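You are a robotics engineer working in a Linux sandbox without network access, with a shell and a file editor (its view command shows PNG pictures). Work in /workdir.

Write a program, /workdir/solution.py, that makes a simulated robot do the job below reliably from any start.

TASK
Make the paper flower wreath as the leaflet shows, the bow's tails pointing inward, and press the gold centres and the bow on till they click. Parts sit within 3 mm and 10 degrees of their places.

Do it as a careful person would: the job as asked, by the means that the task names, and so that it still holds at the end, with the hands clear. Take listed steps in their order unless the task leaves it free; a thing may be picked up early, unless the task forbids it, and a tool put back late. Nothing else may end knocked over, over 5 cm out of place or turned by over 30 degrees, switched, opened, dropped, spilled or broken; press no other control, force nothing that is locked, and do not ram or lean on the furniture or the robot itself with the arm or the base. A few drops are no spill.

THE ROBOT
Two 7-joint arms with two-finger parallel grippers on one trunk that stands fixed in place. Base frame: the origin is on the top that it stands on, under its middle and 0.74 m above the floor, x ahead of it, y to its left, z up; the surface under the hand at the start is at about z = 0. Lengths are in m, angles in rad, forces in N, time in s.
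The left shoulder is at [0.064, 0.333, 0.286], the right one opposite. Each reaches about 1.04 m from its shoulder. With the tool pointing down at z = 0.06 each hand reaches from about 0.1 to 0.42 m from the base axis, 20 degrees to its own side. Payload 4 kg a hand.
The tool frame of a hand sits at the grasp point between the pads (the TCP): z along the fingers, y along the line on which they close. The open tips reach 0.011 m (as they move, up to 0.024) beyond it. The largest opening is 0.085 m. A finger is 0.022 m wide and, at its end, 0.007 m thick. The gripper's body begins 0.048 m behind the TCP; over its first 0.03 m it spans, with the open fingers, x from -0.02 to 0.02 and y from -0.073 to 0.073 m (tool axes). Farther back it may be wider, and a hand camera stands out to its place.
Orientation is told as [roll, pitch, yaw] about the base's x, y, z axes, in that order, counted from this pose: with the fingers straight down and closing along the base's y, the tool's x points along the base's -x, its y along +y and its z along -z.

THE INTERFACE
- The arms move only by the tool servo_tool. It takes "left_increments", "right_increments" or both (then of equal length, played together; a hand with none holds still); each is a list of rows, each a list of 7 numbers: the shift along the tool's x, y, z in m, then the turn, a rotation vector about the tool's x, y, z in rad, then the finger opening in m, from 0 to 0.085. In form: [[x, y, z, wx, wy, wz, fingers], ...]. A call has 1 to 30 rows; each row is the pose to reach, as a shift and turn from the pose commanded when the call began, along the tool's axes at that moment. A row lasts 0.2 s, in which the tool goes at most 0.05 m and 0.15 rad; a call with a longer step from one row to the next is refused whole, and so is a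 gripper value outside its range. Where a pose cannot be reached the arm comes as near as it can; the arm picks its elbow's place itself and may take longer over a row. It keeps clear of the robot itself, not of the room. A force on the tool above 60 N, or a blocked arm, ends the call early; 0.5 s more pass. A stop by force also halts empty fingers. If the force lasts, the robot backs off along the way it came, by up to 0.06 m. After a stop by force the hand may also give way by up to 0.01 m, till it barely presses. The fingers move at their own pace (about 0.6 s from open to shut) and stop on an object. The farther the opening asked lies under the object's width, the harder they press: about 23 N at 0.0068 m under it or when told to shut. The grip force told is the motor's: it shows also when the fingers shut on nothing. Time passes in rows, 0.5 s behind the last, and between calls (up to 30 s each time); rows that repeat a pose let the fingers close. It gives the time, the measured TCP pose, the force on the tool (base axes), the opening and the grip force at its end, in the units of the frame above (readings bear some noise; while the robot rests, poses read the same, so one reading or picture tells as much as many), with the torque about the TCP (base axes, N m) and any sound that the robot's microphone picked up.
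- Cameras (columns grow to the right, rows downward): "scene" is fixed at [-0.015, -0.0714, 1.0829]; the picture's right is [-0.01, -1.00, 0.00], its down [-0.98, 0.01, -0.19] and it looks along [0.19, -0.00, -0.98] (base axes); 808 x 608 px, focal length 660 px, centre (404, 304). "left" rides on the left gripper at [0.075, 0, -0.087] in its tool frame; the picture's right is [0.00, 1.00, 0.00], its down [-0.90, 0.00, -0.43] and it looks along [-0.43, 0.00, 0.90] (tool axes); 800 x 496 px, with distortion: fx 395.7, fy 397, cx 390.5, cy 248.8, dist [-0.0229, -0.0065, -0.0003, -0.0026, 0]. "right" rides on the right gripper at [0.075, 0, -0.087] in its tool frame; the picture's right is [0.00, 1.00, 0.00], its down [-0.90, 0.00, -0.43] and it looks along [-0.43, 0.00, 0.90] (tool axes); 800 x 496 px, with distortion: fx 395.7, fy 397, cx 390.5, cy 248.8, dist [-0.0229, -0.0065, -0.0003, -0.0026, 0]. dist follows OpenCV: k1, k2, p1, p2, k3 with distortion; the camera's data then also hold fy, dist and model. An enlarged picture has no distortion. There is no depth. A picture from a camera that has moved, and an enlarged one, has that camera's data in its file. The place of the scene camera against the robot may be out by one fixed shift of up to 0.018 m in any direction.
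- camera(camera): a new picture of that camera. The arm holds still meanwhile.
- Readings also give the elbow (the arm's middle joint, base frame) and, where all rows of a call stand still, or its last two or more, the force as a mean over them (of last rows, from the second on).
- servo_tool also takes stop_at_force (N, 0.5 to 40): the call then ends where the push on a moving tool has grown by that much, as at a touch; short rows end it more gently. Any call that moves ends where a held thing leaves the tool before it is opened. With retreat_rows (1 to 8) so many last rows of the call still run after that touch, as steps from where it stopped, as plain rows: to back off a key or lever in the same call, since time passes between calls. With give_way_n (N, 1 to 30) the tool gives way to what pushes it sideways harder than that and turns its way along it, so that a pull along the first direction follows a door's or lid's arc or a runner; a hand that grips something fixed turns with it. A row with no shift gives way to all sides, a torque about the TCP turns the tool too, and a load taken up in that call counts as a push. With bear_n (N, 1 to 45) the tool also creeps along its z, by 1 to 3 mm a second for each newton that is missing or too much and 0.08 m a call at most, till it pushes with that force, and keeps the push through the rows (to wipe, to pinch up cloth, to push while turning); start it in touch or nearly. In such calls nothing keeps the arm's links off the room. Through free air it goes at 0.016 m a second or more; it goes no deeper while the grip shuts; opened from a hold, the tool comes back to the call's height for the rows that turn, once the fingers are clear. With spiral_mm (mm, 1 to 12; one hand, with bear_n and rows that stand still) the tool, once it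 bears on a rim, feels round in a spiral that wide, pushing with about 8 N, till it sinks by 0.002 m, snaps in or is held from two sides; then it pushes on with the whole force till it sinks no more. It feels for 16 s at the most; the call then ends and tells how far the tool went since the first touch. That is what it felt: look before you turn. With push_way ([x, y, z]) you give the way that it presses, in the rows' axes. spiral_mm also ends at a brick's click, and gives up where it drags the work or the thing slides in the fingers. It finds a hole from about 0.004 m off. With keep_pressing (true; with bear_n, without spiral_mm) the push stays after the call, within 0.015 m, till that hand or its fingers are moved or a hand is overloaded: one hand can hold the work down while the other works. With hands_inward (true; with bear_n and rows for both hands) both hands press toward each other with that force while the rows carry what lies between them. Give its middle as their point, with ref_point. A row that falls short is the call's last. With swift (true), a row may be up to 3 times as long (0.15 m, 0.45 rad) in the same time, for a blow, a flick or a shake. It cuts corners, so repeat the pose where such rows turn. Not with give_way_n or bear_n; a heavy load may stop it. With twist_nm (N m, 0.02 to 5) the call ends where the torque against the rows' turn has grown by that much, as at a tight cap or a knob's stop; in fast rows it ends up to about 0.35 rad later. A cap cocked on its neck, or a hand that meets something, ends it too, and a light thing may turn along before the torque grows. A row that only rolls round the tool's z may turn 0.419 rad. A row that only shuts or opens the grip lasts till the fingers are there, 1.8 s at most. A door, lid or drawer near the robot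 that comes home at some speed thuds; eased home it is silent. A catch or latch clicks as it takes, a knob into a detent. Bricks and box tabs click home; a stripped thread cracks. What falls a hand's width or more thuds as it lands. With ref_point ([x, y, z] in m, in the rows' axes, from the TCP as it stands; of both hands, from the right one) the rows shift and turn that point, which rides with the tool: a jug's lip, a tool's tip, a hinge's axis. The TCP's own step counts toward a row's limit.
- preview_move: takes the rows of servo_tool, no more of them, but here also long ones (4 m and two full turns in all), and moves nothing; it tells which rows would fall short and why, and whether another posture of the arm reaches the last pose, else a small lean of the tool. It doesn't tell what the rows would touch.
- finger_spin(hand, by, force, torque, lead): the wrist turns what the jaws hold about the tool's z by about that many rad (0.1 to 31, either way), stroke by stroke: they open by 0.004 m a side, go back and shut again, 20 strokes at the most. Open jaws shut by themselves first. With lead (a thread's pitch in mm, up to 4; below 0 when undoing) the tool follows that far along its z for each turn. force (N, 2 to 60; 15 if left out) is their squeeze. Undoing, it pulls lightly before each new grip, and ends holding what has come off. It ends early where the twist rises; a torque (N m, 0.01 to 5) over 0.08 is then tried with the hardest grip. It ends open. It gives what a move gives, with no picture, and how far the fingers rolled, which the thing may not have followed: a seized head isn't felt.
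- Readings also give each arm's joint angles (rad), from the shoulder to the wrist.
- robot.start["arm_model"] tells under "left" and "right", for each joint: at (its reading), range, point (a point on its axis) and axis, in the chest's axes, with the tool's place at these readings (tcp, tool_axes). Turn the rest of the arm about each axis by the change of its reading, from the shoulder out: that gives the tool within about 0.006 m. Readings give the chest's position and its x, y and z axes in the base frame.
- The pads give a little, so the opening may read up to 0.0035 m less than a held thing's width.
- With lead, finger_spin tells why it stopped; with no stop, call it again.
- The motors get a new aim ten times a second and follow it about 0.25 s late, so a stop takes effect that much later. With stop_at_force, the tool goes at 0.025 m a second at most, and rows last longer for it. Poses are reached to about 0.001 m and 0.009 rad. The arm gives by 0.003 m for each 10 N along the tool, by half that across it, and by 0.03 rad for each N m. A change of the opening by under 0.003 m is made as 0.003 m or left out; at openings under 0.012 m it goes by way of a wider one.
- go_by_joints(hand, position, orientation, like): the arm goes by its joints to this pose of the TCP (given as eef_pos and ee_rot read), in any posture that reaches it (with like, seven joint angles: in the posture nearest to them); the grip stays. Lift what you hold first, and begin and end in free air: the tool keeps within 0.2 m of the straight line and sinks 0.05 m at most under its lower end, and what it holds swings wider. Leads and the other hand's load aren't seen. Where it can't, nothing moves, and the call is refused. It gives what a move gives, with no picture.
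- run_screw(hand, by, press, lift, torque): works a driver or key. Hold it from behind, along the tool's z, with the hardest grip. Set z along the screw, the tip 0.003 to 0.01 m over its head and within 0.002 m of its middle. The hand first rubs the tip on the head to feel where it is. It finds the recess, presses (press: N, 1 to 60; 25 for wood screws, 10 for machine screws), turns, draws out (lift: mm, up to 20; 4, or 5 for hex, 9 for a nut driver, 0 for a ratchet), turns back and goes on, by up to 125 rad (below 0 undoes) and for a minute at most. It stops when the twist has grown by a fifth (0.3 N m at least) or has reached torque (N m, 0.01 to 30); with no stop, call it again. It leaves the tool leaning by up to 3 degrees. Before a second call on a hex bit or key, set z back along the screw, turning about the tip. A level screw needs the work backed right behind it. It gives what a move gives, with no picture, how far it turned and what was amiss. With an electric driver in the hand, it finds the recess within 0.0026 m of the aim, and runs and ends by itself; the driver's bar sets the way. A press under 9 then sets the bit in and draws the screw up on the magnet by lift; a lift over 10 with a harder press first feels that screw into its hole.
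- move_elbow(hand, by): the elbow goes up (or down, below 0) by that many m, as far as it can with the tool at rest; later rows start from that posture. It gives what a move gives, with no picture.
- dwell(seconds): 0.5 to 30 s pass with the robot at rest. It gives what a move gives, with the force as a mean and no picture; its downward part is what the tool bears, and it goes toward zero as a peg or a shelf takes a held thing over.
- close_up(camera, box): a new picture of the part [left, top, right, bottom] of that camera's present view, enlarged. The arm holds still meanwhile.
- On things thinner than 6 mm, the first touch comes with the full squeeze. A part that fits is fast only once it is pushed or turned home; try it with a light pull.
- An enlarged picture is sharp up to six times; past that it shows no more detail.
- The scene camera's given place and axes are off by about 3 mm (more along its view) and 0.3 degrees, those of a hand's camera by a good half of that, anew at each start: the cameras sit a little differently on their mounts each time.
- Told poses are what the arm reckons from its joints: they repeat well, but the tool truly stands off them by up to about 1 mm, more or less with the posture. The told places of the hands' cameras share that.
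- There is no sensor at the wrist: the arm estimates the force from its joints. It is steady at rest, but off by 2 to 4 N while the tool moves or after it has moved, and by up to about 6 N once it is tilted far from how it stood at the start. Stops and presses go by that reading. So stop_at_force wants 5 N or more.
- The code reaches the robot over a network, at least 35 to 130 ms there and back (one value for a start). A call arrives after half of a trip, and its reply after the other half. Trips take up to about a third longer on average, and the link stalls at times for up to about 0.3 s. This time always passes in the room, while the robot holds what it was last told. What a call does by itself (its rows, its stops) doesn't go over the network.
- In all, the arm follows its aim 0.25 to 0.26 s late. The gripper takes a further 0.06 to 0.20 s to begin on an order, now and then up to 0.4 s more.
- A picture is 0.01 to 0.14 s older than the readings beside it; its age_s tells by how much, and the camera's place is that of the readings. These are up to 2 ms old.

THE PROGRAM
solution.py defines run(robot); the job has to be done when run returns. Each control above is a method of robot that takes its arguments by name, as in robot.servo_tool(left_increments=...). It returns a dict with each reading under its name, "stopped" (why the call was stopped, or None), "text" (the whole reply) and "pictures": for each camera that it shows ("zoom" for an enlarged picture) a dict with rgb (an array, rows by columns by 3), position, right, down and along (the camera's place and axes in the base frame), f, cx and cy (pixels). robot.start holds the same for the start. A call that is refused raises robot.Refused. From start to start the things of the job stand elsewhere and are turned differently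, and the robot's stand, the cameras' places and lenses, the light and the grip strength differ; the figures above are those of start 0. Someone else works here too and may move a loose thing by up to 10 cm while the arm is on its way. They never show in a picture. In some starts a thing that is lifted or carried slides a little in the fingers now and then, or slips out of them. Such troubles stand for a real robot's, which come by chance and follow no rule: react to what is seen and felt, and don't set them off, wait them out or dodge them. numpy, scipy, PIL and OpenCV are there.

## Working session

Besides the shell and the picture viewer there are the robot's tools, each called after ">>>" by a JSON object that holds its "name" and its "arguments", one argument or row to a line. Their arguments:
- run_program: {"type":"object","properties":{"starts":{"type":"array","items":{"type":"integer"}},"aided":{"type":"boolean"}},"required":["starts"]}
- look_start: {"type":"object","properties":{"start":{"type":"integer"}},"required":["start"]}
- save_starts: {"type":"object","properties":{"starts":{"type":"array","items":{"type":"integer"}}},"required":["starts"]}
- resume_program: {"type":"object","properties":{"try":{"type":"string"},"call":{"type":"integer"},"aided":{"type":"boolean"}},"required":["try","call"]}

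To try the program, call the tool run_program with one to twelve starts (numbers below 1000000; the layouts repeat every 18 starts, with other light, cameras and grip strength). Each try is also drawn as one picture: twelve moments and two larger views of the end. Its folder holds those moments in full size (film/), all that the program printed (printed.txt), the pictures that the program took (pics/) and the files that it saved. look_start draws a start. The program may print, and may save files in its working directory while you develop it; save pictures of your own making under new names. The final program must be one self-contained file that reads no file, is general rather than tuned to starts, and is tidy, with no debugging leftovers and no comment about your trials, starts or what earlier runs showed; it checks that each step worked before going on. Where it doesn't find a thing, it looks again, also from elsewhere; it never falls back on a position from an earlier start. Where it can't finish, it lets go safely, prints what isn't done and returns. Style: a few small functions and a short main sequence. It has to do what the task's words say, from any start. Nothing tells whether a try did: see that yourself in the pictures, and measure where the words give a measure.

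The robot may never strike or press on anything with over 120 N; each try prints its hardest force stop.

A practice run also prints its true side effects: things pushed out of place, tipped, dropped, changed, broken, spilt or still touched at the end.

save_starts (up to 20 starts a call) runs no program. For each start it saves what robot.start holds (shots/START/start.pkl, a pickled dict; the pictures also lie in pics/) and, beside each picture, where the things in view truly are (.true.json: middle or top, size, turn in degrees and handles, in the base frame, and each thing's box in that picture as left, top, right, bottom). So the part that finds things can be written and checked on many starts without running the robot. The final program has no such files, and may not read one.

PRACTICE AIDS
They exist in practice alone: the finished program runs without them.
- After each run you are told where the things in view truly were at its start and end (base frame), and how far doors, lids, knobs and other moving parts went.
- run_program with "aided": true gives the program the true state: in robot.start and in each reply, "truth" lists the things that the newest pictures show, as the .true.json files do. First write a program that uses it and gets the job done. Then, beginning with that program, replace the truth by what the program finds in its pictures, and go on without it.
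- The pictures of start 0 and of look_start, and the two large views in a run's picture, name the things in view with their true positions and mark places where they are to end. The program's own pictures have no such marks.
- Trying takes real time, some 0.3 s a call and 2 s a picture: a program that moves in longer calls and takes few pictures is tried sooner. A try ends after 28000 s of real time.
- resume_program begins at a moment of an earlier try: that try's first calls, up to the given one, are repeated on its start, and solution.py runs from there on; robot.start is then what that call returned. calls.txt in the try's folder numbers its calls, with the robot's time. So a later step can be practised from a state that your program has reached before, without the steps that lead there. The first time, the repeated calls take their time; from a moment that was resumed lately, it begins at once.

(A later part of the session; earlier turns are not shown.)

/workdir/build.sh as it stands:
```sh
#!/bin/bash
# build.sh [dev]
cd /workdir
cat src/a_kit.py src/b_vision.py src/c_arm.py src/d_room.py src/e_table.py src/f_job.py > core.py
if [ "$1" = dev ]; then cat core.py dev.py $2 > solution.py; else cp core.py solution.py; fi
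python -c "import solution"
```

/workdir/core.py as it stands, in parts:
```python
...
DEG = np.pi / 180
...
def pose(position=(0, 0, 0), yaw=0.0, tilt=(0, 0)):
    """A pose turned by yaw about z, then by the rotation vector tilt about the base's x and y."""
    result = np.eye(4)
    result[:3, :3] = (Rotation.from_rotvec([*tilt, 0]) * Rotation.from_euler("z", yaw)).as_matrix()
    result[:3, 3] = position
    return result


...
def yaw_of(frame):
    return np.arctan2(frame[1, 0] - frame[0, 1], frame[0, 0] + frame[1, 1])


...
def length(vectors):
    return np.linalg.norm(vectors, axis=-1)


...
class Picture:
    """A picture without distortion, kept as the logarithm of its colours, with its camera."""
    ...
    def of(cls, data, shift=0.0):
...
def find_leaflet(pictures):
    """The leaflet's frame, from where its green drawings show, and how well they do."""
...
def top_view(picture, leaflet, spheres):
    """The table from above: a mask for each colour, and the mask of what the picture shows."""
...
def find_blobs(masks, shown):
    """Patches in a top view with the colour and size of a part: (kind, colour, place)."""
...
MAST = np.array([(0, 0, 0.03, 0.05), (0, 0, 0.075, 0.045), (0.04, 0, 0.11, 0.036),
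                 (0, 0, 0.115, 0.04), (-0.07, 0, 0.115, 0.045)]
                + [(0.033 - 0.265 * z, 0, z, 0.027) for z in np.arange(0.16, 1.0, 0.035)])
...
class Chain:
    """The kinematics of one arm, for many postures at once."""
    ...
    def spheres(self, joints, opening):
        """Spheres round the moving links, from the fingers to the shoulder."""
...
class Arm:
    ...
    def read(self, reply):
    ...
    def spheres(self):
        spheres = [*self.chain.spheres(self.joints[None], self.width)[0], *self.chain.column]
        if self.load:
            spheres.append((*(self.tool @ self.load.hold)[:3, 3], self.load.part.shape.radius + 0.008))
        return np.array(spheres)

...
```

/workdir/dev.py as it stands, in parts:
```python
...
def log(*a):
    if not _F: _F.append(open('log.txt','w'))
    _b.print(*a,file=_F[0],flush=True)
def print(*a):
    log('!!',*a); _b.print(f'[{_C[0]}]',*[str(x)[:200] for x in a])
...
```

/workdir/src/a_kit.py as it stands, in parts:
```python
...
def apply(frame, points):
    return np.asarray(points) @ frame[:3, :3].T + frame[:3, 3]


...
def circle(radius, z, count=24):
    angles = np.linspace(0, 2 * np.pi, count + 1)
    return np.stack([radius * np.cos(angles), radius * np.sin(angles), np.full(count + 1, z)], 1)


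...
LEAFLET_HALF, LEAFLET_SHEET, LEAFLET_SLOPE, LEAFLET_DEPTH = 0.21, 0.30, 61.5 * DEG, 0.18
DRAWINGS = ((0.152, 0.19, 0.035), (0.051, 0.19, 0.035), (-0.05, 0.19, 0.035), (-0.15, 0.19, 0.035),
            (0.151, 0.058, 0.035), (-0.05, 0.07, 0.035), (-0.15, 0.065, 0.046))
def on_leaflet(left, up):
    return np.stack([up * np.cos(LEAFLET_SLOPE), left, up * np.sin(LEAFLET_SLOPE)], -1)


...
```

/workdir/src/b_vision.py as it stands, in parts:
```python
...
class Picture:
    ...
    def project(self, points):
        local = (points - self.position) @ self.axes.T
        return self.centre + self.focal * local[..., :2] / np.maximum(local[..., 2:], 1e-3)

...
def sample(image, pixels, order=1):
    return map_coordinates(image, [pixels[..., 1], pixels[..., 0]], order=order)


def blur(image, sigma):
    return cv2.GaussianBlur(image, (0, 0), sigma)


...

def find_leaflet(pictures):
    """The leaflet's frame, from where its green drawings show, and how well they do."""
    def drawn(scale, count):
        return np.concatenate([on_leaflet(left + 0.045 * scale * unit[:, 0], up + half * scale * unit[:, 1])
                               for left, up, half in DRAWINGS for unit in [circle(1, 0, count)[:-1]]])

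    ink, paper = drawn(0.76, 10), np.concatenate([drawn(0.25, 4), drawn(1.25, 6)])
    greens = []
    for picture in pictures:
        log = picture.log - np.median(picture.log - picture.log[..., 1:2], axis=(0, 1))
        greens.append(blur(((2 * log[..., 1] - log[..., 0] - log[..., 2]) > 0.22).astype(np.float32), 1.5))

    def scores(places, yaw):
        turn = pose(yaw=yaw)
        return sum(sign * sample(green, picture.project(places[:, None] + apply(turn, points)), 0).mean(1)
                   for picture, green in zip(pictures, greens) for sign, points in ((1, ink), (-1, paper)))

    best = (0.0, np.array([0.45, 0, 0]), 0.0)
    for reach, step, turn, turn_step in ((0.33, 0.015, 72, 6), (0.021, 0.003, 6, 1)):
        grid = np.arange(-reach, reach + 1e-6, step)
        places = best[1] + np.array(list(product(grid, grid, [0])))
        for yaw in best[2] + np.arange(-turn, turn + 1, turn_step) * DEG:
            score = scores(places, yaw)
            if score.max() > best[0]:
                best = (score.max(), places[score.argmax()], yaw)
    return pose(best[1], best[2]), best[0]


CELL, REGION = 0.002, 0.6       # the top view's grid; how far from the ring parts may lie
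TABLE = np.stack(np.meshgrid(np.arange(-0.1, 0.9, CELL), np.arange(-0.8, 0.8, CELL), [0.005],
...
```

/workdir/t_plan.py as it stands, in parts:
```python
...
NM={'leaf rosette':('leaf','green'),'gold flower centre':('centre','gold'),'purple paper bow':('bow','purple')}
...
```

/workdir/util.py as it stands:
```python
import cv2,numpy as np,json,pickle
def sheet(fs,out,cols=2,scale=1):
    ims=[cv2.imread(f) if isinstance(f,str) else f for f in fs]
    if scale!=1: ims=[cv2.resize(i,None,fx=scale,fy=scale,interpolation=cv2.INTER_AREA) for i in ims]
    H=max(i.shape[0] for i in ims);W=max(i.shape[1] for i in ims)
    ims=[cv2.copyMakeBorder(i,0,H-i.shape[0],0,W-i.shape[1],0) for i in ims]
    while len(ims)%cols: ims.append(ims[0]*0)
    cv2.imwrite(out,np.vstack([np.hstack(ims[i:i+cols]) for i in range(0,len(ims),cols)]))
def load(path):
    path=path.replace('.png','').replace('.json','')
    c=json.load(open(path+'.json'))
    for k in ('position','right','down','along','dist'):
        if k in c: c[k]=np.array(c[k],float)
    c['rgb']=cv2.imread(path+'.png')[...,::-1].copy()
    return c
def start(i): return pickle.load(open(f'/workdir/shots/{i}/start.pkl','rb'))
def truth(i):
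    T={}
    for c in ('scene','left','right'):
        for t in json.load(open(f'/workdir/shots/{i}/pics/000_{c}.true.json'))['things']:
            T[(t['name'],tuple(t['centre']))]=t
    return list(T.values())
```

View /workdir/v/lay.png

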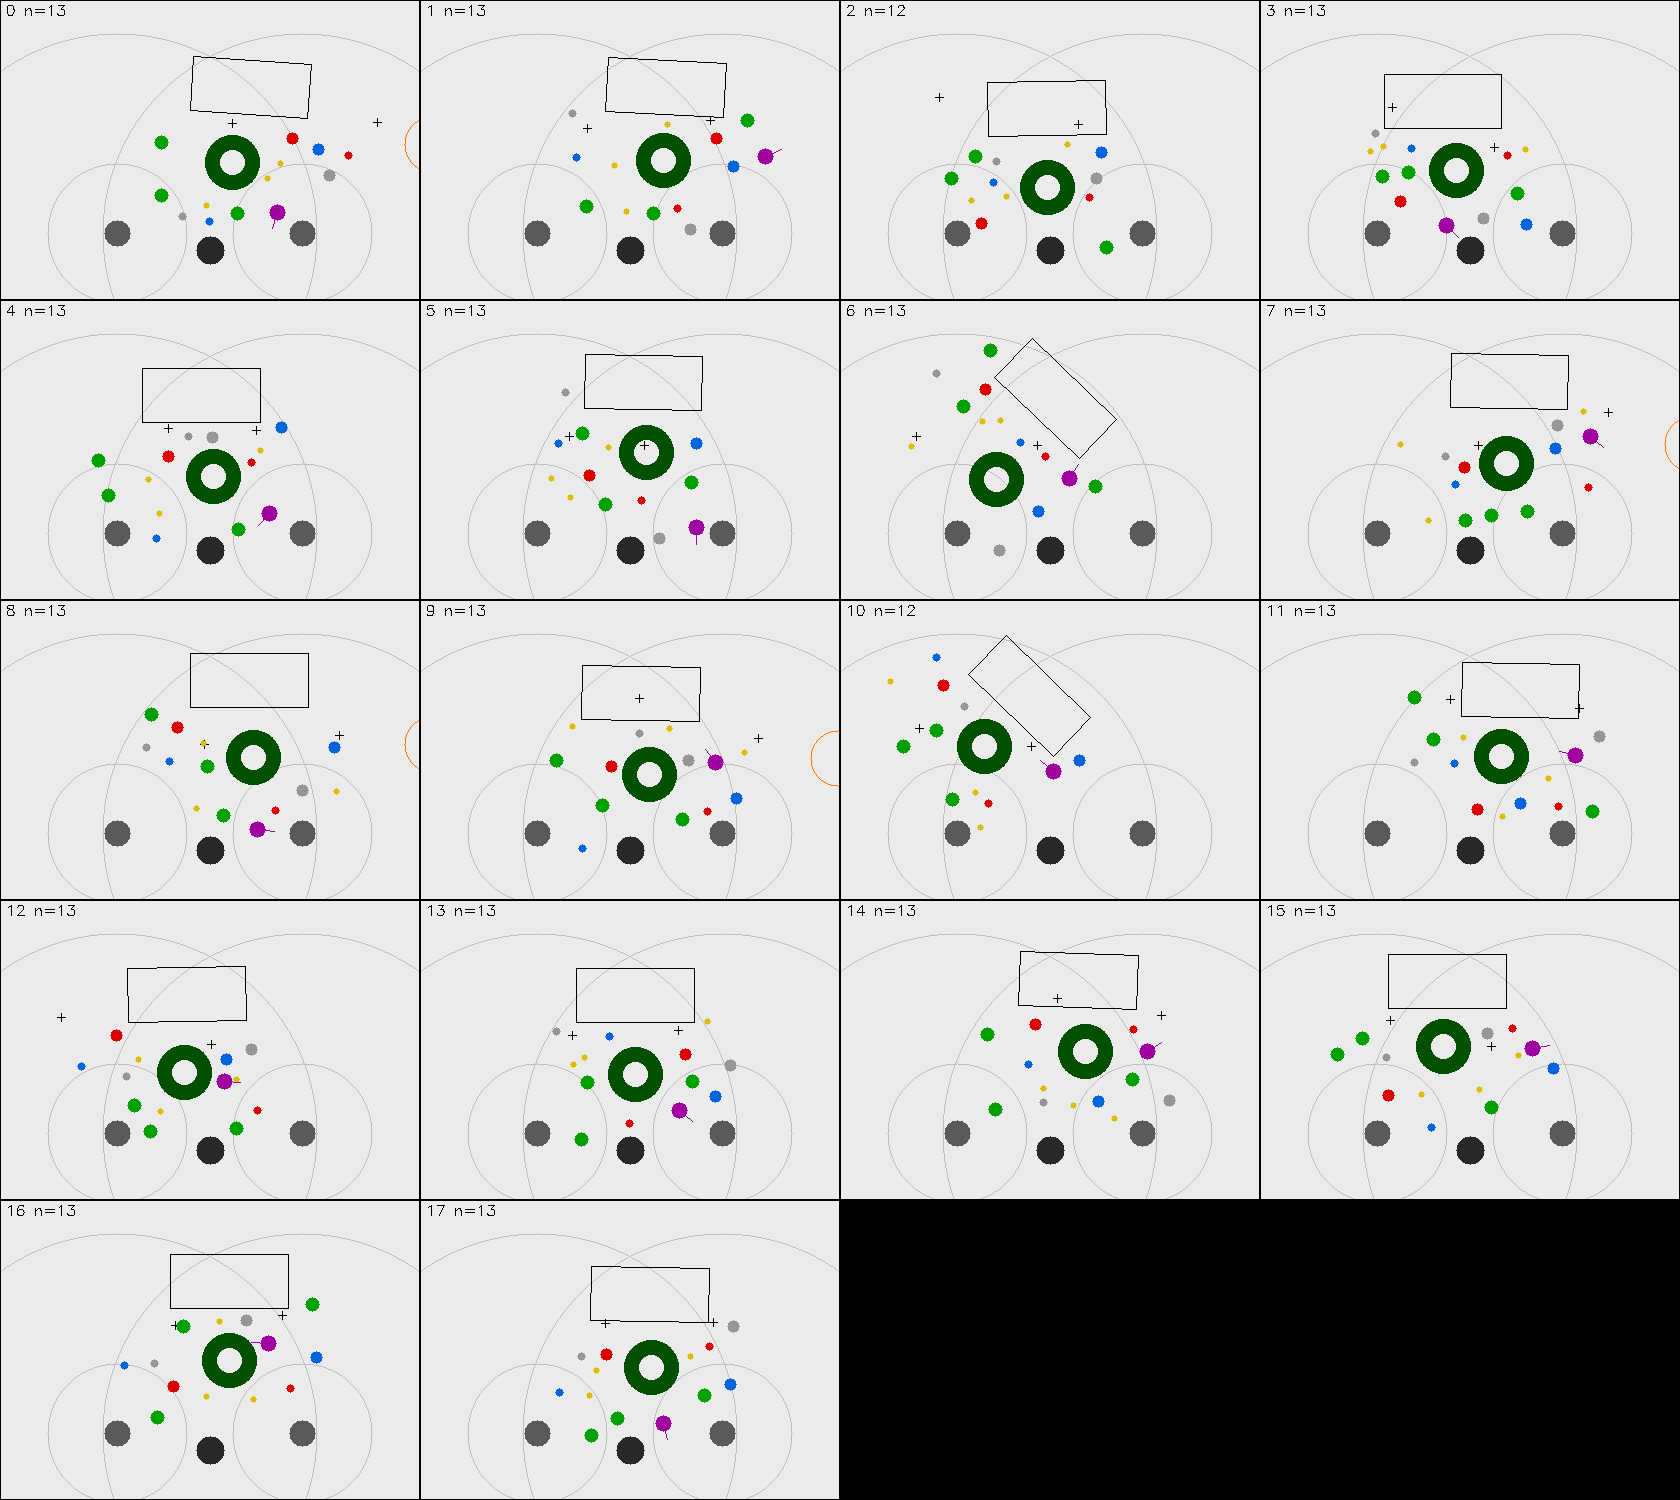

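```bash
cd /workdir && head -c 9000 runs/009_start0/log.txt; cat runs/009_start0/printed.txt
```

```text
leaflet (489.0,-132.0,0.0) yaw -5.0 tilt 0.0 1.0734626
  1 camera {'camera': 'scene'}
  2 t10 go r [ 320.7 -478.9  420. ] [ -0.1   0.  150. ] w 85.2 g 0.1 F [-1.6, -0.7, -0.8] q [-0.46 -0.03  0.06  1.53  0.    1.65 -0.  ] 
  3 t11 go r [ 273.  -541.8  419.7] [  0.    0.2 135. ] w 85.2 g 0.1 F [-1.3, -0.5, -1.8] q [-0.58 -0.04  0.2   1.54  0.01  1.64 -0.01] 
  4 t14 go l [317.5 -65.5 234.9] [0.1 0.  0.1] w 85.2 g 0.1 F [1.4, -1.4, 0.4] q [ 1.    0.45  0.02  1.52 -0.01  1.18  2.15] 
    way left cost 0.2 clear [239.95   76.142 218.198] 
  5 camera {'camera': 'left'}
  6 close_up {'camera': 'left', 'box': [155, 23, 593, 294]}
    ring (315.5,-78.0,0.0) yaw 179.5 tilt 0.0 0.9628327
  7 camera {'camera': 'scene'}
=== STEP ('leaf', 'green', 'white') ['rela399,-293', 'resm339,-492', 'blla363,-387', 'blsm106,3', 'grle388,175', 'grle199,173', 'grle135,-99', 'goce308,-252', 'goce257,-205', 'goce164,12', 'whla269,-425', 'whsm124,99']
  8 t16 go r [ 273.5 -541.3  419.6] [  0.1   0.2 135.1] w 85.2 g 0.0 F [-1.3, -0.5, -1.9] q [-0.58 -0.04  0.2   1.54  0.01  1.64 -0.01] 
  9 t18 se l [317.9 -65.8 234.8] [0.2 0.1 0.1] w 61.2 g 0.1 F [1.5, -1.3, 0.5] q [ 1.    0.45  0.02  1.51 -0.01  1.18  2.15] 
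  10 t20 go l [387.4 175.1  75.3] [-0.2 -0.1 59.9] w 61.2 g 0.0 F [0.5, -3.2, -0.8] q [ 0.42  0.5  -0.02  2.11  0.02  0.53  1.63] 
    way left cost 0.2 clear [ 93.886  63.907 236.625] width 0.0507 direct True
  11 camera {'camera': 'left'}
    rough (388.0,175.0,0.0) yaw 0.0 tilt 0.0 -> (384.1,172.2,0.0) yaw 18.0 tilt 0.0 0.74
  12 close_up {'camera': 'left', 'box': [270, 161, 519, 316]}
    rough (384.1,172.2,0.0) yaw 18.0 tilt 0.0 -> (384.5,172.0,0.0) yaw 18.0 tilt 0.0 0.81
    exact (384.8,172.5,-0.8) yaw 17.8 tilt 0.1 1.0
  13 t23 go r [ 273.5 -541.3  419.6] [  0.1   0.2 135.1] w 85.2 g 0.0 F [-1.3, -0.6, -1.8] q [-0.58 -0.04  0.2   1.54  0.01  1.64 -0.01] 
  14 t24 go l [384.6 172.4  74.9] [-0.1 -0.1 77.8] w 61.2 g 0.0 F [2.0, 0.1, -1.1] q [ 0.46  0.5   0.02  2.11 -0.01  0.53  1.35] 
    way left cost 0.2 clear [ 98.842  64.146 236.179] width 0.0507 direct True
  15 camera {'camera': 'left'}
    rough (384.8,172.5,-0.8) yaw 17.8 tilt 0.0 -> (384.8,172.5,-0.8) yaw 17.8 tilt 0.0 0.76
  16 close_up {'camera': 'left', 'box': [267, 171, 514, 324]}
    rough (384.8,172.5,-0.8) yaw 17.8 tilt 0.0 -> (384.8,172.5,-0.8) yaw 17.8 tilt 0.0 0.75
    exact (384.9,172.5,-0.6) yaw 17.9 tilt 0.0 1.0
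  17 t26 se l [384.9 172.2  43.8] [-0.1 -0.1 77.7] w 61.2 g 0.1 F [0.7, -2.1, -1.2] q [ 0.46  0.58  0.01  2.13 -0.01  0.43  1.35] 
  18 t28 se l [384.9 172.2  24.1] [-0.1 -0.1 77.7] w 61.2 g 0.0 F [1.4, -0.2, 0.2] q [ 0.46  0.63  0.01  2.14 -0.01  0.37  1.35] 
  19 t30 se l [385.  172.2  24.3] [-0.1 -0.1 77.7] w 50.7 g 9.6 F [1.3, -0.2, 0.3] q [ 0.46  0.63  0.01  2.14 -0.01  0.37  1.35] 
  20 t32 se l [384.9 172.6  74.8] [-0.1 -0.1 77.7] w 50.7 g 8.4 F [1.6, -1.6, -2.2] q [0.45 0.5  0.   2.11 0.   0.53 1.34] 
  21 t33 go r [ 273.5 -541.3  419.6] [  0.1   0.2 135.2] w 85.2 g 0.1 F [-1.3, -0.6, -1.8] q [-0.58 -0.04  0.2   1.54  0.01  1.64 -0.01] 
  22 t35 go l [405.1 -16.3  74.9] [-0.3 -0.2 59.3] w 50.7 g 8.6 F [4.1, -1.3, -0.1] q [0.79 0.69 0.01 1.68 0.   0.77 1.32] 
    way left cost 0.1 clear [ 61.033  79.577 233.62 ] 
  23 close_up {'camera': 'left', 'box': [325, 115, 458, 198]}
    peg [382.43  -54.314  24.5  ] [381.262 -55.205  24.5  ]
  24 close_up {'camera': 'left', 'box': [210, 203, 574, 428]}
    rough (405.1,-16.0,50.0) yaw -0.5 tilt 0.2 -> (404.8,-16.5,50.0) yaw -0.5 tilt 0.2 0.72
    exact (404.9,-16.2,49.9) yaw -0.5 tilt 0.2 1.0
    slid 0.3 hold (-0.1,0.3,-25.0) yaw -59.8 tilt 0.2
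  25 t37 se l [381.6 -55.3  74.6] [ 0.   0.2 59.3] w 50.7 g 8.5 F [-0.4, -0.6, -0.6] q [ 0.87  0.72  0.    1.63 -0.    0.8   1.24] 
  26 t39 se l [381.3 -55.   54.7] [ 0.   0.2 59.3] w 50.7 g 8.6 F [0.8, -1.3, -1.1] q [ 0.87  0.75 -0.    1.64 -0.    0.75  1.24] 
  27 close_up {'camera': 'left', 'box': [210, 201, 574, 427]}
    rough (380.9,-55.0,29.7) yaw -0.5 tilt 0.2 -> (380.4,-55.0,29.7) yaw -0.5 tilt 0.2 0.72
    exact (380.7,-54.9,29.7) yaw -0.6 tilt 0.3 1.0
    slid 0.3 hold (-0.1,0.6,-25.0) yaw -59.9 tilt 0.2
  28 t40 se l [381.5 -54.9  50.9] [ 0.   0.2 59.3] w 50.7 g 8.5 F [1.0, -2.3, -1.9] q [ 0.87  0.76 -0.    1.64 -0.    0.74  1.24] 
  29 t44 se l [381.6 -55.2  35.3] [ 0.   0.2 59.3] w 50.7 g 8.4 F [1.2, -1.8, -1.6] q [ 0.87  0.78 -0.    1.65  0.    0.71  1.24] 
  30 close_up {'camera': 'left', 'box': [211, 201, 575, 427]}
    rough (381.0,-55.1,10.3) yaw -0.6 tilt 0.3 -> (381.4,-55.3,10.3) yaw -0.6 tilt 0.3 0.69
    exact (381.3,-55.3,10.5) yaw -0.6 tilt 0.2 0.97
    slid 0.4 hold (-0.1,0.2,-24.8) yaw -59.9 tilt 0.1
  31 t46 se l [381.7 -55.2  35.3] [ 0.   0.2 59.3] w 58.8 g 0.0 F [1.2, -1.7, -1.6] q [ 0.87  0.78 -0.    1.65  0.    0.71  1.24] 
  32 t48 se l [381.7 -54.8  75.1] [ 0.   0.2 59.3] w 58.8 g 0.1 F [2.8, -1.5, 0.3] q [ 0.88  0.71  0.02  1.63 -0.03  0.8   1.26] 
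  33 close_up {'camera': 'left', 'box': [250, 169, 532, 344]}
    rough (381.3,-55.2,9.0) yaw -0.5 tilt 0.0 -> (381.0,-55.7,9.0) yaw -0.5 tilt 0.0 0.77
    exact (381.3,-55.1,8.2) yaw -0.9 tilt 0.1 1.0
=== STEP ('leaf', 'green', 'red') ['rela399,-293', 'resm339,-492', 'blla363,-387', 'blsm106,3', 'grle199,173', 'grle135,-99', 'goce308,-252', 'goce257,-205', 'goce164,12', 'whla269,-425', 'whsm124,99']
  34 t50 go r [ 273.5 -541.3  419.6] [  0.1   0.2 135.2] w 85.2 g 0.0 F [-1.5, -0.6, -1.8] q [-0.58 -0.04  0.2   1.54  0.01  1.64 -0.01] 
  35 t51 se l [381.7 -54.8  74.9] [ 0.   0.2 59.3] w 62.1 g 0.1 F [2.8, -1.6, 0.3] q [ 0.88  0.71  0.02  1.63 -0.03  0.8   1.26] 
  36 t53 go l [134.9 -99.4  74.8] [-0.1 -0.1  0. ] w 62.1 g 0.0 F [0.4, -2.5, 0.5] q [ 1.36  0.61 -0.05  1.86  0.05  0.66  1.7 ] 
    way left cost 0.4 clear [294.465  90.768  34.81 ] width 0.0507 direct True
  37 camera {'camera': 'left'}
    rough (135.0,-99.0,0.0) yaw 0.0 tilt 0.0 -> (131.2,-98.0,0.0) yaw 6.0 tilt 0.0 0.71
  38 close_up {'camera': 'left', 'box': [269, 163, 519, 318]}
    rough (131.2,-98.0,0.0) yaw 6.0 tilt 0.0 -> (131.5,-98.3,0.0) yaw 6.0 tilt 0.0 0.76
    exact (132.1,-98.2,-0.7) yaw 4.6 tilt 0.1 1.0
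  39 t55 se l [132.3 -98.3  43.9] [0.  0.  4.6] w 62.1 g 0.1 F [2.2, -0.6, 0.0] q [ 1.38  0.67 -0.03  1.89  0.04  0.58  1.63] 
  40 t58 se l [132.9 -98.6  24.1] [-0.1  0.   4.6] w 62.1 g 0.1 F [1.1, -1.0, -0.8] q [ 1.38  0.71 -0.03  1.9   0.04  0.53  1.62] 
  41 t59 se l [131.6 -98.6  24.5] [-0.1  0.   4.6] w 50.7 g 8.5 F [1.4, -0.7, -0.5] q [ 1.38  0.71 -0.03  1.9   0.04  0.53  1.62] 
  42 t61 se l [131.8 -98.6  74.8] [-0.1  0.   4.6] w 50.7 g 9.0 F [1.8, 0.4, -2.3] q [ 1.39  0.61 -0.02  1.87  0.02  0.66  1.64] 
  43 t63 go r [ 273.5 -541.3  419.6] [  0.1   0.2 135.1] w 85.2 g 0.0 F [-1.5, -0.7, -1.8] q [-0.58 -0.04  0.2   1.54  0.01  1.64 -0.01] 
  44 t65 go l [337.2  29.7  74.8] [-0.3 -0.4 59.2] w 50.7 g 8.9 F [1.3, -1.0, -1.1] q [ 0.8   0.57 -0.04  1.96  0.06  0.62  1.23] 
    way left cost 0.2 clear [123.743  76.635 168.179] 
  45 close_up {'camera': 'left', 'box': [324, 116, 458, 199]}
    peg [314.954  -7.908  24.5  ] [314.988  -7.839  24.5  ]
  46 close_up {'camera': 'left', 'box': [211, 203, 574, 428]}
    rough (337.3,30.5,49.6) yaw 59.2 tilt 0.4 -> (336.4,28.9,49.6) yaw 59.2 tilt 0.4 0.68
    exact (336.5,29.1,49.8) yaw 59.8 tilt 0.4 1.0
    slid 1.6 hold (-1.0,0.4,-25.0) yaw 0.6 tilt 0.6
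  47 t67 se l [315.6  -7.3  75. ] [-0.6  0.1 58.7] w 50.7 g 9.3 F [1.2, -0.3, -1.6] q [ 0.88  0.59 -0.05  1.92  0.05  0.63  1.15] 
  48 t68 se l [315.7  -6.8  54.5] [-0.6  0.1 58.7] w 50.7 g 8.6 F [0.9, -0.6, -0.4] q [ 0.9   0.63 -0.02  1.93  0.03  0.57  1.17] 
  49 close_up {'camera': 'left', 'box': [209, 199, 575, 425]}
    rough (315.0,-7.6,29.5) yaw 59.3 tilt 0.2 -> (314.7,-8.2,29.5) yaw 59.3 tilt 0.2 0.73
    exact (315.0,-7.6,29.1) yaw 58.8 tilt 0.0 1.0
    slid 0.3 hold (-1.0,0.4,-25.4) yaw 0.1 tilt 0.5
  50 t70 se l [316.1  -6.8  51.2] [-0.6  0.1 59.2] w 50.7 g 9.0 F [1.5, -0.8, -0.9] q [ 0.9   0.64 -0.02  1.93  0.03  0.56  1.16] 
  51 t74 se l [316.2  -7.   35.7] [-0.6  0.1 59.2] w 50.7 g 8.3 F [1.6, -0.3, -2.5] q [ 0.9   0.67 -0.02  1.94  0.03  0.52  1.16] 
  52 close_up {'camera': 'left', 'box': [210, 198, 574, 424]}
    rough (315.5,-7.8,10.3) yaw 59.3 tilt 0.0 -> (314.8,-8.1,10.3) yaw 59.3 tilt 0.0 0.69
    exact (314.9,-7.9,10.5) yaw 59.3 tilt 0.1 1.0
    slid 0.6 hold (-1.4,0.9,-25.2) yaw 0.1 tilt 0.5
  53 t76 se l [316.2  -7.1  35.7] [-0.6  0.1 59.2] w 58.8 g 0.0 F [1.6, -0.3, -2.4] q [ 0.9   0.67 -0.02  1.94  0.03  0.52  1.16] 
  54 t78 se l [316.1  -6.7  75.4] [-0.6  0.1 59.2] w 58.8 g 0.1 F [2.5, -1.6, 0.4] q [ 0.9   0.58 -0.04  1.92  0.04  0.63  1.16] 
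  55 close_up {'camera': 'left', 'box': [251, 166, 535, 341]}
    rough (315.0,-7.8,9.0) yaw 59.5 tilt 0.0 -> (315.0,-8.2,9.0) yaw 59.5 tilt 0.0 0.78
    exact (315.4,-7.6,8.3) yaw 59.1 tilt 0.1 1.0
=== STEP ('leaf', 'green', 'blue') ['rela399,-293', 'resm339,-492', 'blla363,-387', 'grle199,173', 'goce308,-252', 'goce257,-205', 'whla269,-425', 'whsm124,99', 'b[201] red small: the part left the fingers
[405] The wreath is done.
```

```bash
cd /workdir && cat > t_leaf.py <<'EOF'
from util import *
exec(open('core.py').read())
np.set_printoptions(precision=1,suppress=True,linewidth=200)
from t_plan import NM
E=[]
for i in range(18):
    s=start(i);T=truth(i);P={k:Picture.of(v) for k,v in s['pictures'].items()}
    t=[t for t in T if 'leaflet' in t['name']][0];y=np.radians(t['yaw']+90);L=pose((*(np.array(t['centre'][:2])-0.0965*np.array([np.cos(y),np.sin(y)])),0),y)
    sp=np.concatenate([MAST]+[x for k in('left','right') for x in (Chain(s,k).spheres(np.array([s[k+'_joint angles']]),0.085)[0],Chain(s,k).column)])
    masks,shown=top_view(P['scene'],L,sp); d=[]
    for k,c,pl in find_blobs(masks,shown):
        h=[t for t in T if NM.get(t['name'])==(k,c) and k!='bow' and length(pl[:2]-t['centre'][:2])<0.035]
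        if h: d.append(h[0]['centre'][:2]-pl[:2])
    sh=np.r_[np.median(d,0),0]
    out=[]
    for ps in (list(P.values()),[Picture.of(s['pictures']['scene'],sh),P['left'],P['right']],[Picture.of(s['pictures']['scene'],sh)]):
        F,sc=find_leaflet(ps); e=np.linalg.inv(L)@F; out+=[e[0,3]*1e3,e[1,3]*1e3,yaw_of(e)/DEG,sc]
    print(i,sh[:2]*1e3,np.array(out).reshape(3,4).tolist().__repr__() if 0 else np.array(out)); E.append(out)
print(np.median(E,0),np.std(E,0))
EOF
python t_leaf.py
python - <<'EOF'
import sys; sys.path.insert(0,'/workdir')
from util import *
import json
ims=[]
for i in range(18):
    t=[t for t in json.load(open(f'/workdir/shots/{i}/pics/000_scene.true.json'))['things'] if 'leaflet' in t['name']]
    im=cv2.imread(f'/workdir/shots/{i}/pics/000_scene.png')
    if not t: continue
    k=[k for k in t[0] if 'box' in k][0]; l,tp,r,b=map(int,t[0][k]); ims.append(cv2.resize(im[max(tp,0):b,l:r],(280,170)))
sheet(ims,'/workdir/v/a.png',5)
EOF
```

```text
0 [ -6.  -12.5] [ 4.815  6.62  -1.     1.073  2.659 -5.56  -1.     1.125  2.659 -5.56  -1.     0.49 ]
1 [-5.115  1.861] [ 5.782 -7.758 -0.     1.381  5.782 -7.758 -0.     1.35   2.158  4.068  1.     0.62 ]
2 [13.     5.088] [-0.468  2.693 -0.     0.715  5.531  2.588 -0.     0.944  5.584  5.588 -0.     0.478]
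3 [-1.313 17.   ] [  4.5   -12.      1.      1.333   4.5    -3.      0.      1.534   4.5    -6.      1.      0.591]
4 [9.31  9.295] [ 1.5   -9.     0.     1.157  4.5    6.    -1.     1.47   1.5   -6.     0.     0.452]
5 [-4.    14.729] [  6.671 -10.569   1.      1.185   3.409   4.376   0.      1.239   3.357   7.376   0.      0.429]
6 [-11.034   1.571] [ 9.551  2.225 -0.     1.031  0.919 -6.111 -0.     1.155  3.077 -4.027 -1.     0.527]
7 [2.565 7.554] [-1.433 -4.71   0.     1.243  1.567 -4.658 -1.     1.241  4.619 -7.605  0.     0.489]
8 [-8. 15.] [ 5.5   -6.    -2.     0.793  2.5    9.    -2.     0.942 -0.5   -9.     0.     0.483]
9 [ 7.232 12.876] [-0.346 -9.692  1.     1.298  2.602 -6.64   0.     1.415  2.549 -3.64   0.     0.555]
10 [21.     8.696] [ 2.309 -7.55  -0.     0.752  2.383 -3.308  1.     0.908  0.225 -5.392  1.     0.313]
11 [-4.061  2.321] [ 2.619 -7.64   0.     1.386  2.619 -7.64   0.     1.378 -0.485 -1.693  0.     0.643]
12 [11.8    8.757] [-3.607 -5.254  1.     0.94   2.392 -5.358 -0.     1.135 -0.555 -2.307 -0.     0.478]
13 [10. 14.] [ 1.5   -7.    -1.     1.151  4.5    2.    -1.     1.528  4.5   -7.     0.     0.569]
14 [-15.     -2.118] [11.447  0.032 -1.     1.127  5.555 -3.176 -0.     1.43   2.662 -6.279 -0.     0.652]
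15 [14.156 13.281] [-0.5   -8.     0.     0.906 -0.5   -2.     0.     1.358  2.5   -8.     0.     0.458]
16 [-4.     5.556] [ 2.5   -8.     0.     1.389  2.5    4.     0.     1.445  2.5   -8.    -1.     0.609]
17 [-6.604  0.   ] [ 5.462  1.411 -1.     1.406  2.514 -1.641  0.     1.445 -0.485 -1.693  0.     0.549]
[ 2.56  -7.275 -0.     1.154  2.61  -3.088 -0.     1.354  2.525 -5.476  0.     0.508] [3.776 5.138 0.809 0.222 1.632 4.913 0.65  0.198 1.891 4.679 0.577 0.084]
```

View /workdir/v/a.png

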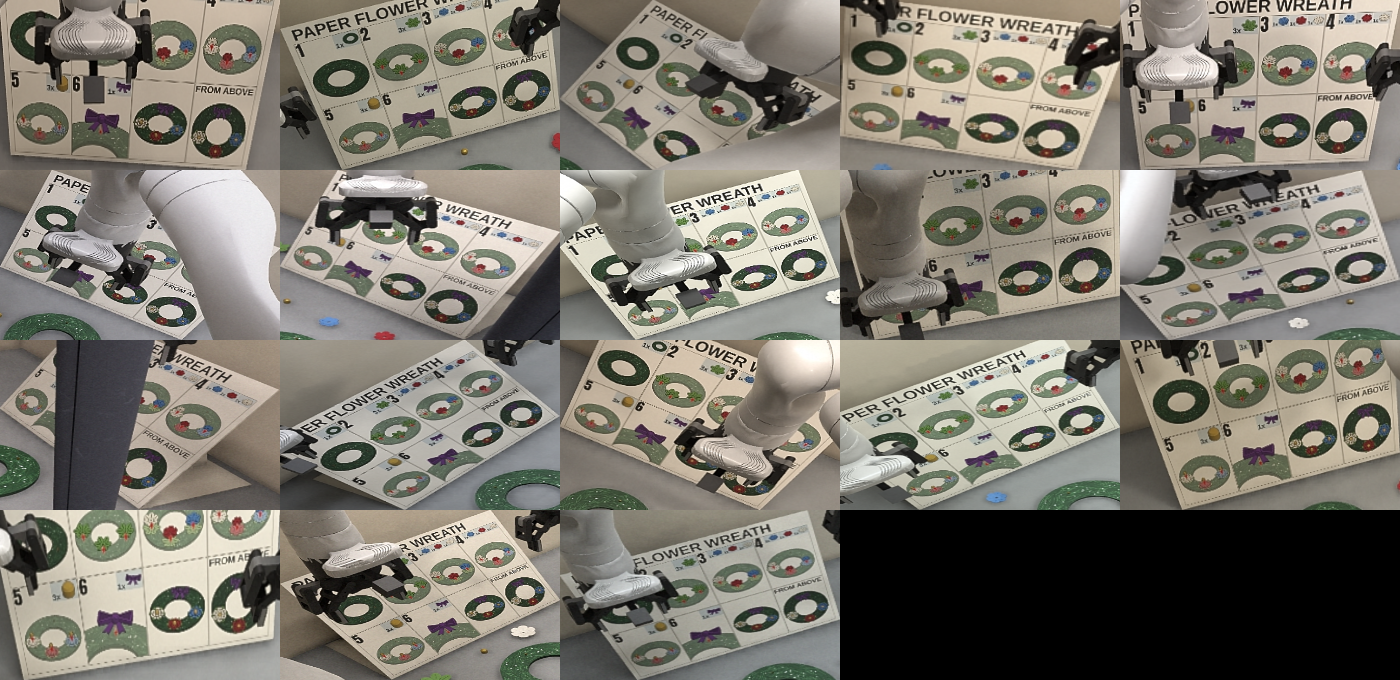

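```bash
cd /workdir && python - <<'EOF'
import re
p='src/b_vision.py'; s=open(p).read()
s=s.replace("ink, paper = drawn(0.76, 10), np.concatenate([drawn(0.25, 4), drawn(1.25, 6)])",
"ink = np.concatenate([drawn(0.62, 6), drawn(0.88, 8)])\n    paper = np.concatenate([drawn(0.33, 4), drawn(1.12, 8)])")
open(p,'w').write(s)
EOF
./build.sh && time python t_leaf.py
```

```text
0 [ -6.  -12.5] [ 5.024  3.628 -1.     0.828  5.233  0.635 -1.     1.145  2.241  0.426 -0.     0.499]
1 [-5.115  1.861] [ 5.468 -1.767 -0.     1.358  5.468 -1.767 -0.     1.322  2.315  1.072 -0.     0.658]
2 [13.     5.088] [-0.572 -3.306  1.     0.622  2.479 -0.359 -0.     0.856  2.532  2.64  -0.     0.406]
3 [-1.313 17.   ] [ 4.5   -3.     0.     1.037  4.5   -3.     0.     1.488  4.5   -3.     0.     0.54 ]
4 [9.31  9.295] [ 4.5   -3.     0.     1.195  4.5    0.     0.     1.505  1.5    0.     0.     0.461]
5 [-4.    14.729] [ 6.514 -1.571  0.     0.988  6.514 -1.571  0.     1.2    3.462  1.376  1.     0.415]
6 [-11.034   1.571] [ 3.151  0.215 -0.     0.923  3.151  0.215 -0.     1.202  5.309  2.299 -1.     0.499]
7 [2.565 7.554] [-1.485 -1.71  -0.     1.115  1.462  1.342 -1.     1.316  4.514 -1.606  0.     0.506]
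8 [-8. 15.] [   8.5    -12.      -1.       0.615    2.5      0.      -1.       0.987    2.5   -102.       0.       0.361]
9 [ 7.232 12.876] [ 2.497 -0.641  0.     0.997  2.497 -0.641  0.     1.432  2.549 -3.64   1.     0.496]
10 [21.     8.696] [ 4.615  3.018 -0.     0.661  4.615  3.018 -0.     0.935  0.373  3.092 -0.     0.29 ]
11 [-4.061  2.321] [ 2.514 -1.641  0.     1.349  2.514 -1.641  0.     1.345 -0.538  1.307  0.     0.623]
12 [11.8    8.757] [  2.497   0.641  -0.      0.764   2.497   0.641  -0.      1.179  -0.047 198.715   1.      0.279]
13 [10. 14.] [ 4.5   -1.     0.     0.888  4.5   -1.     0.     1.542  4.5   -1.     0.     0.619]
14 [-15.     -2.118] [ 5.451 -0.178 -0.     0.958  5.451 -0.178 -0.     1.483  2.453 -0.282 -0.     0.679]
15 [14.156 13.281] [ 2.5   -5.     0.     0.887  2.5   -2.     0.     1.413 -0.5   -2.     0.     0.481]
16 [-4.     5.556] [ 2.5   -5.     0.     1.403  2.5   -2.     0.     1.611  2.5   -5.     0.     0.631]
17 [-6.604  0.   ] [ 5.514 -1.588  0.     1.428  5.514 -1.588  0.     1.397 -0.538  1.307  1.     0.508]
[ 4.5   -1.614  0.     0.973  3.826 -0.5   -0.     1.334  2.476  0.213  0.     0.499] [ 2.327  3.308  0.404  0.255  1.448  1.408  0.373  0.21   1.808 52.434  0.5    0.114]
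real	2m7.067s
user	2m6.808s
sys	0m0.668s
```

```bash
cd /workdir && python - <<'EOF'
p='src/b_vision.py'; s=open(p).read()
a=s.index("def find_leaflet"); b=s.index("CELL, REGION")
s=s[:a]+'''def find_leaflet(pictures):
    """The leaflet's frame, from where its green drawings show, and how well they do."""
    def drawn(scales):
        units = np.concatenate([circle(scale, 0, 7)[:-1] for scale in scales])
        return np.concatenate([on_leaflet(left + 0.045 * units[:, 0], up + half * units[:, 1])
                               for left, up, half in DRAWINGS])

    def green_share(places, points):
        return sum(sample(green, picture.project(places[:, None] + points), 0).mean(1)
                   for picture, green in zip(pictures, greens))

    logs = [picture.log - np.median(picture.log - picture.log[..., 1:2], axis=(0, 1)) for picture in pictures]
    greens = [blur((log @ (-1, 2, -1) > 0.22).astype(np.float32), 1.5) for log in logs]
    place, yaw = np.array([0.45, 0, 0]), 0.0
    for reach, step, turn, turn_step, ink, paper in ((0.33, 0.015, 72, 6, (0.72, 0.8), (0.25, 1.25)),
                                                     (0.021, 0.003, 6, 1, (0.62, 0.88), (0.33, 1.12))):
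        grid = np.arange(-reach, reach + 1e-6, step)
        places = place + np.array(list(product(grid, grid, [0])))
        yaws = yaw + np.arange(-turn, turn + 1, turn_step) * DEG
        scores = np.array([green_share(places, apply(pose(yaw=angle), drawn(ink)))
                           - green_share(places, apply(pose(yaw=angle), drawn(paper))) for angle in yaws])
        best = np.unravel_index(scores.argmax(), scores.shape)
        place, yaw = places[best[1]], yaws[best[0]]
    return pose(place, yaw), scores.max()


'''+s[b:]
open(p,'w').write(s)
p='src/a_kit.py'; s=open(p).read()
s=s.replace("np.stack([up * np.cos(LEAFLET_SLOPE), left,","np.stack([0.003 + up * np.cos(LEAFLET_SLOPE), left,")
open(p,'w').write(s)
EOF
./build.sh && time python t_leaf.py
```

```text
0 [ -6.  -12.5] [ 2.241  0.426 -0.     0.769  2.241  0.426 -0.     1.056 -0.752  0.217 -0.     0.467]
1 [-5.115  1.861] [ 2.472 -1.924 -0.     1.269  2.472 -1.924 -0.     1.239 -0.681  0.915 -0.     0.621]
2 [13.     5.088] [-3.624 -6.254  2.     0.605 -0.52  -0.307 -0.     0.883 -0.468  2.693 -1.     0.423]
3 [-1.313 17.   ] [ 1.5   -6.     1.     0.945  1.5   -3.     1.     1.417  1.5   -3.     1.     0.517]
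4 [9.31  9.295] [ 1.5   -3.     0.     1.014  1.5    0.     0.     1.387 -1.5    0.     0.     0.424]
5 [-4.    14.729] [ 3.567 -4.623  0.     0.939  0.515 -1.675  0.     1.137  0.515 -1.675  1.     0.381]
6 [-11.034   1.571] [ 1.067  2.373 -0.     0.917  0.993 -1.869 -0.     1.067  3.151  0.215 -1.     0.464]
7 [2.565 7.554] [-1.485 -1.71  -1.     1.014 -1.537  1.289 -1.     1.202  1.462  1.342  0.     0.475]
8 [-8. 15.] [  5.5   -12.     -1.      0.567  -0.5     0.     -1.      0.899  -0.5     0.     -1.      0.478]
9 [ 7.232 12.876] [-0.503 -0.693  0.     0.889 -0.503 -0.693  0.     1.319 -0.503 -0.693  0.     0.471]
10 [21.     8.696] [ 2.457  0.934  1.     0.673  0.373  3.092 -0.     0.87  -1.785  1.008  1.     0.27 ]
11 [-4.061  2.321] [-0.485 -1.693  0.     1.281 -0.485 -1.693  0.     1.288 -3.537  1.254  0.     0.586]
12 [11.8    8.757] [-0.503  0.693  1.     0.705 -0.503  0.693 -0.     1.075 -0.503  0.693 -0.     0.453]
13 [10. 14.] [ 1.5   -4.     0.     0.844  1.5   -1.     0.     1.465  1.5   -1.     0.     0.568]
14 [-15.     -2.118] [ 5.346  2.82  -1.     0.888  2.453 -0.282 -0.     1.342 -0.546 -0.387 -0.     0.625]
15 [14.156 13.281] [-0.5   -2.     0.     0.825 -0.5   -2.     0.     1.342 -3.5   -2.     0.     0.446]
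16 [-4.     5.556] [-0.5   -5.     0.     1.284 -0.5   -2.     0.     1.444 -0.5   -5.     0.     0.569]
17 [-6.604  0.   ] [ 2.514 -1.641  0.     1.354  2.514 -1.641  0.     1.333 -3.537  1.254  0.     0.478]
[ 1.5   -1.817  0.     0.903  0.444 -0.847 -0.     1.264 -0.503  0.107  0.     0.473] [2.266 3.481 0.737 0.231 1.269 1.44  0.404 0.19  1.769 1.765 0.577 0.085]
real	2m10.682s
user	2m10.339s
sys	0m0.736s
```

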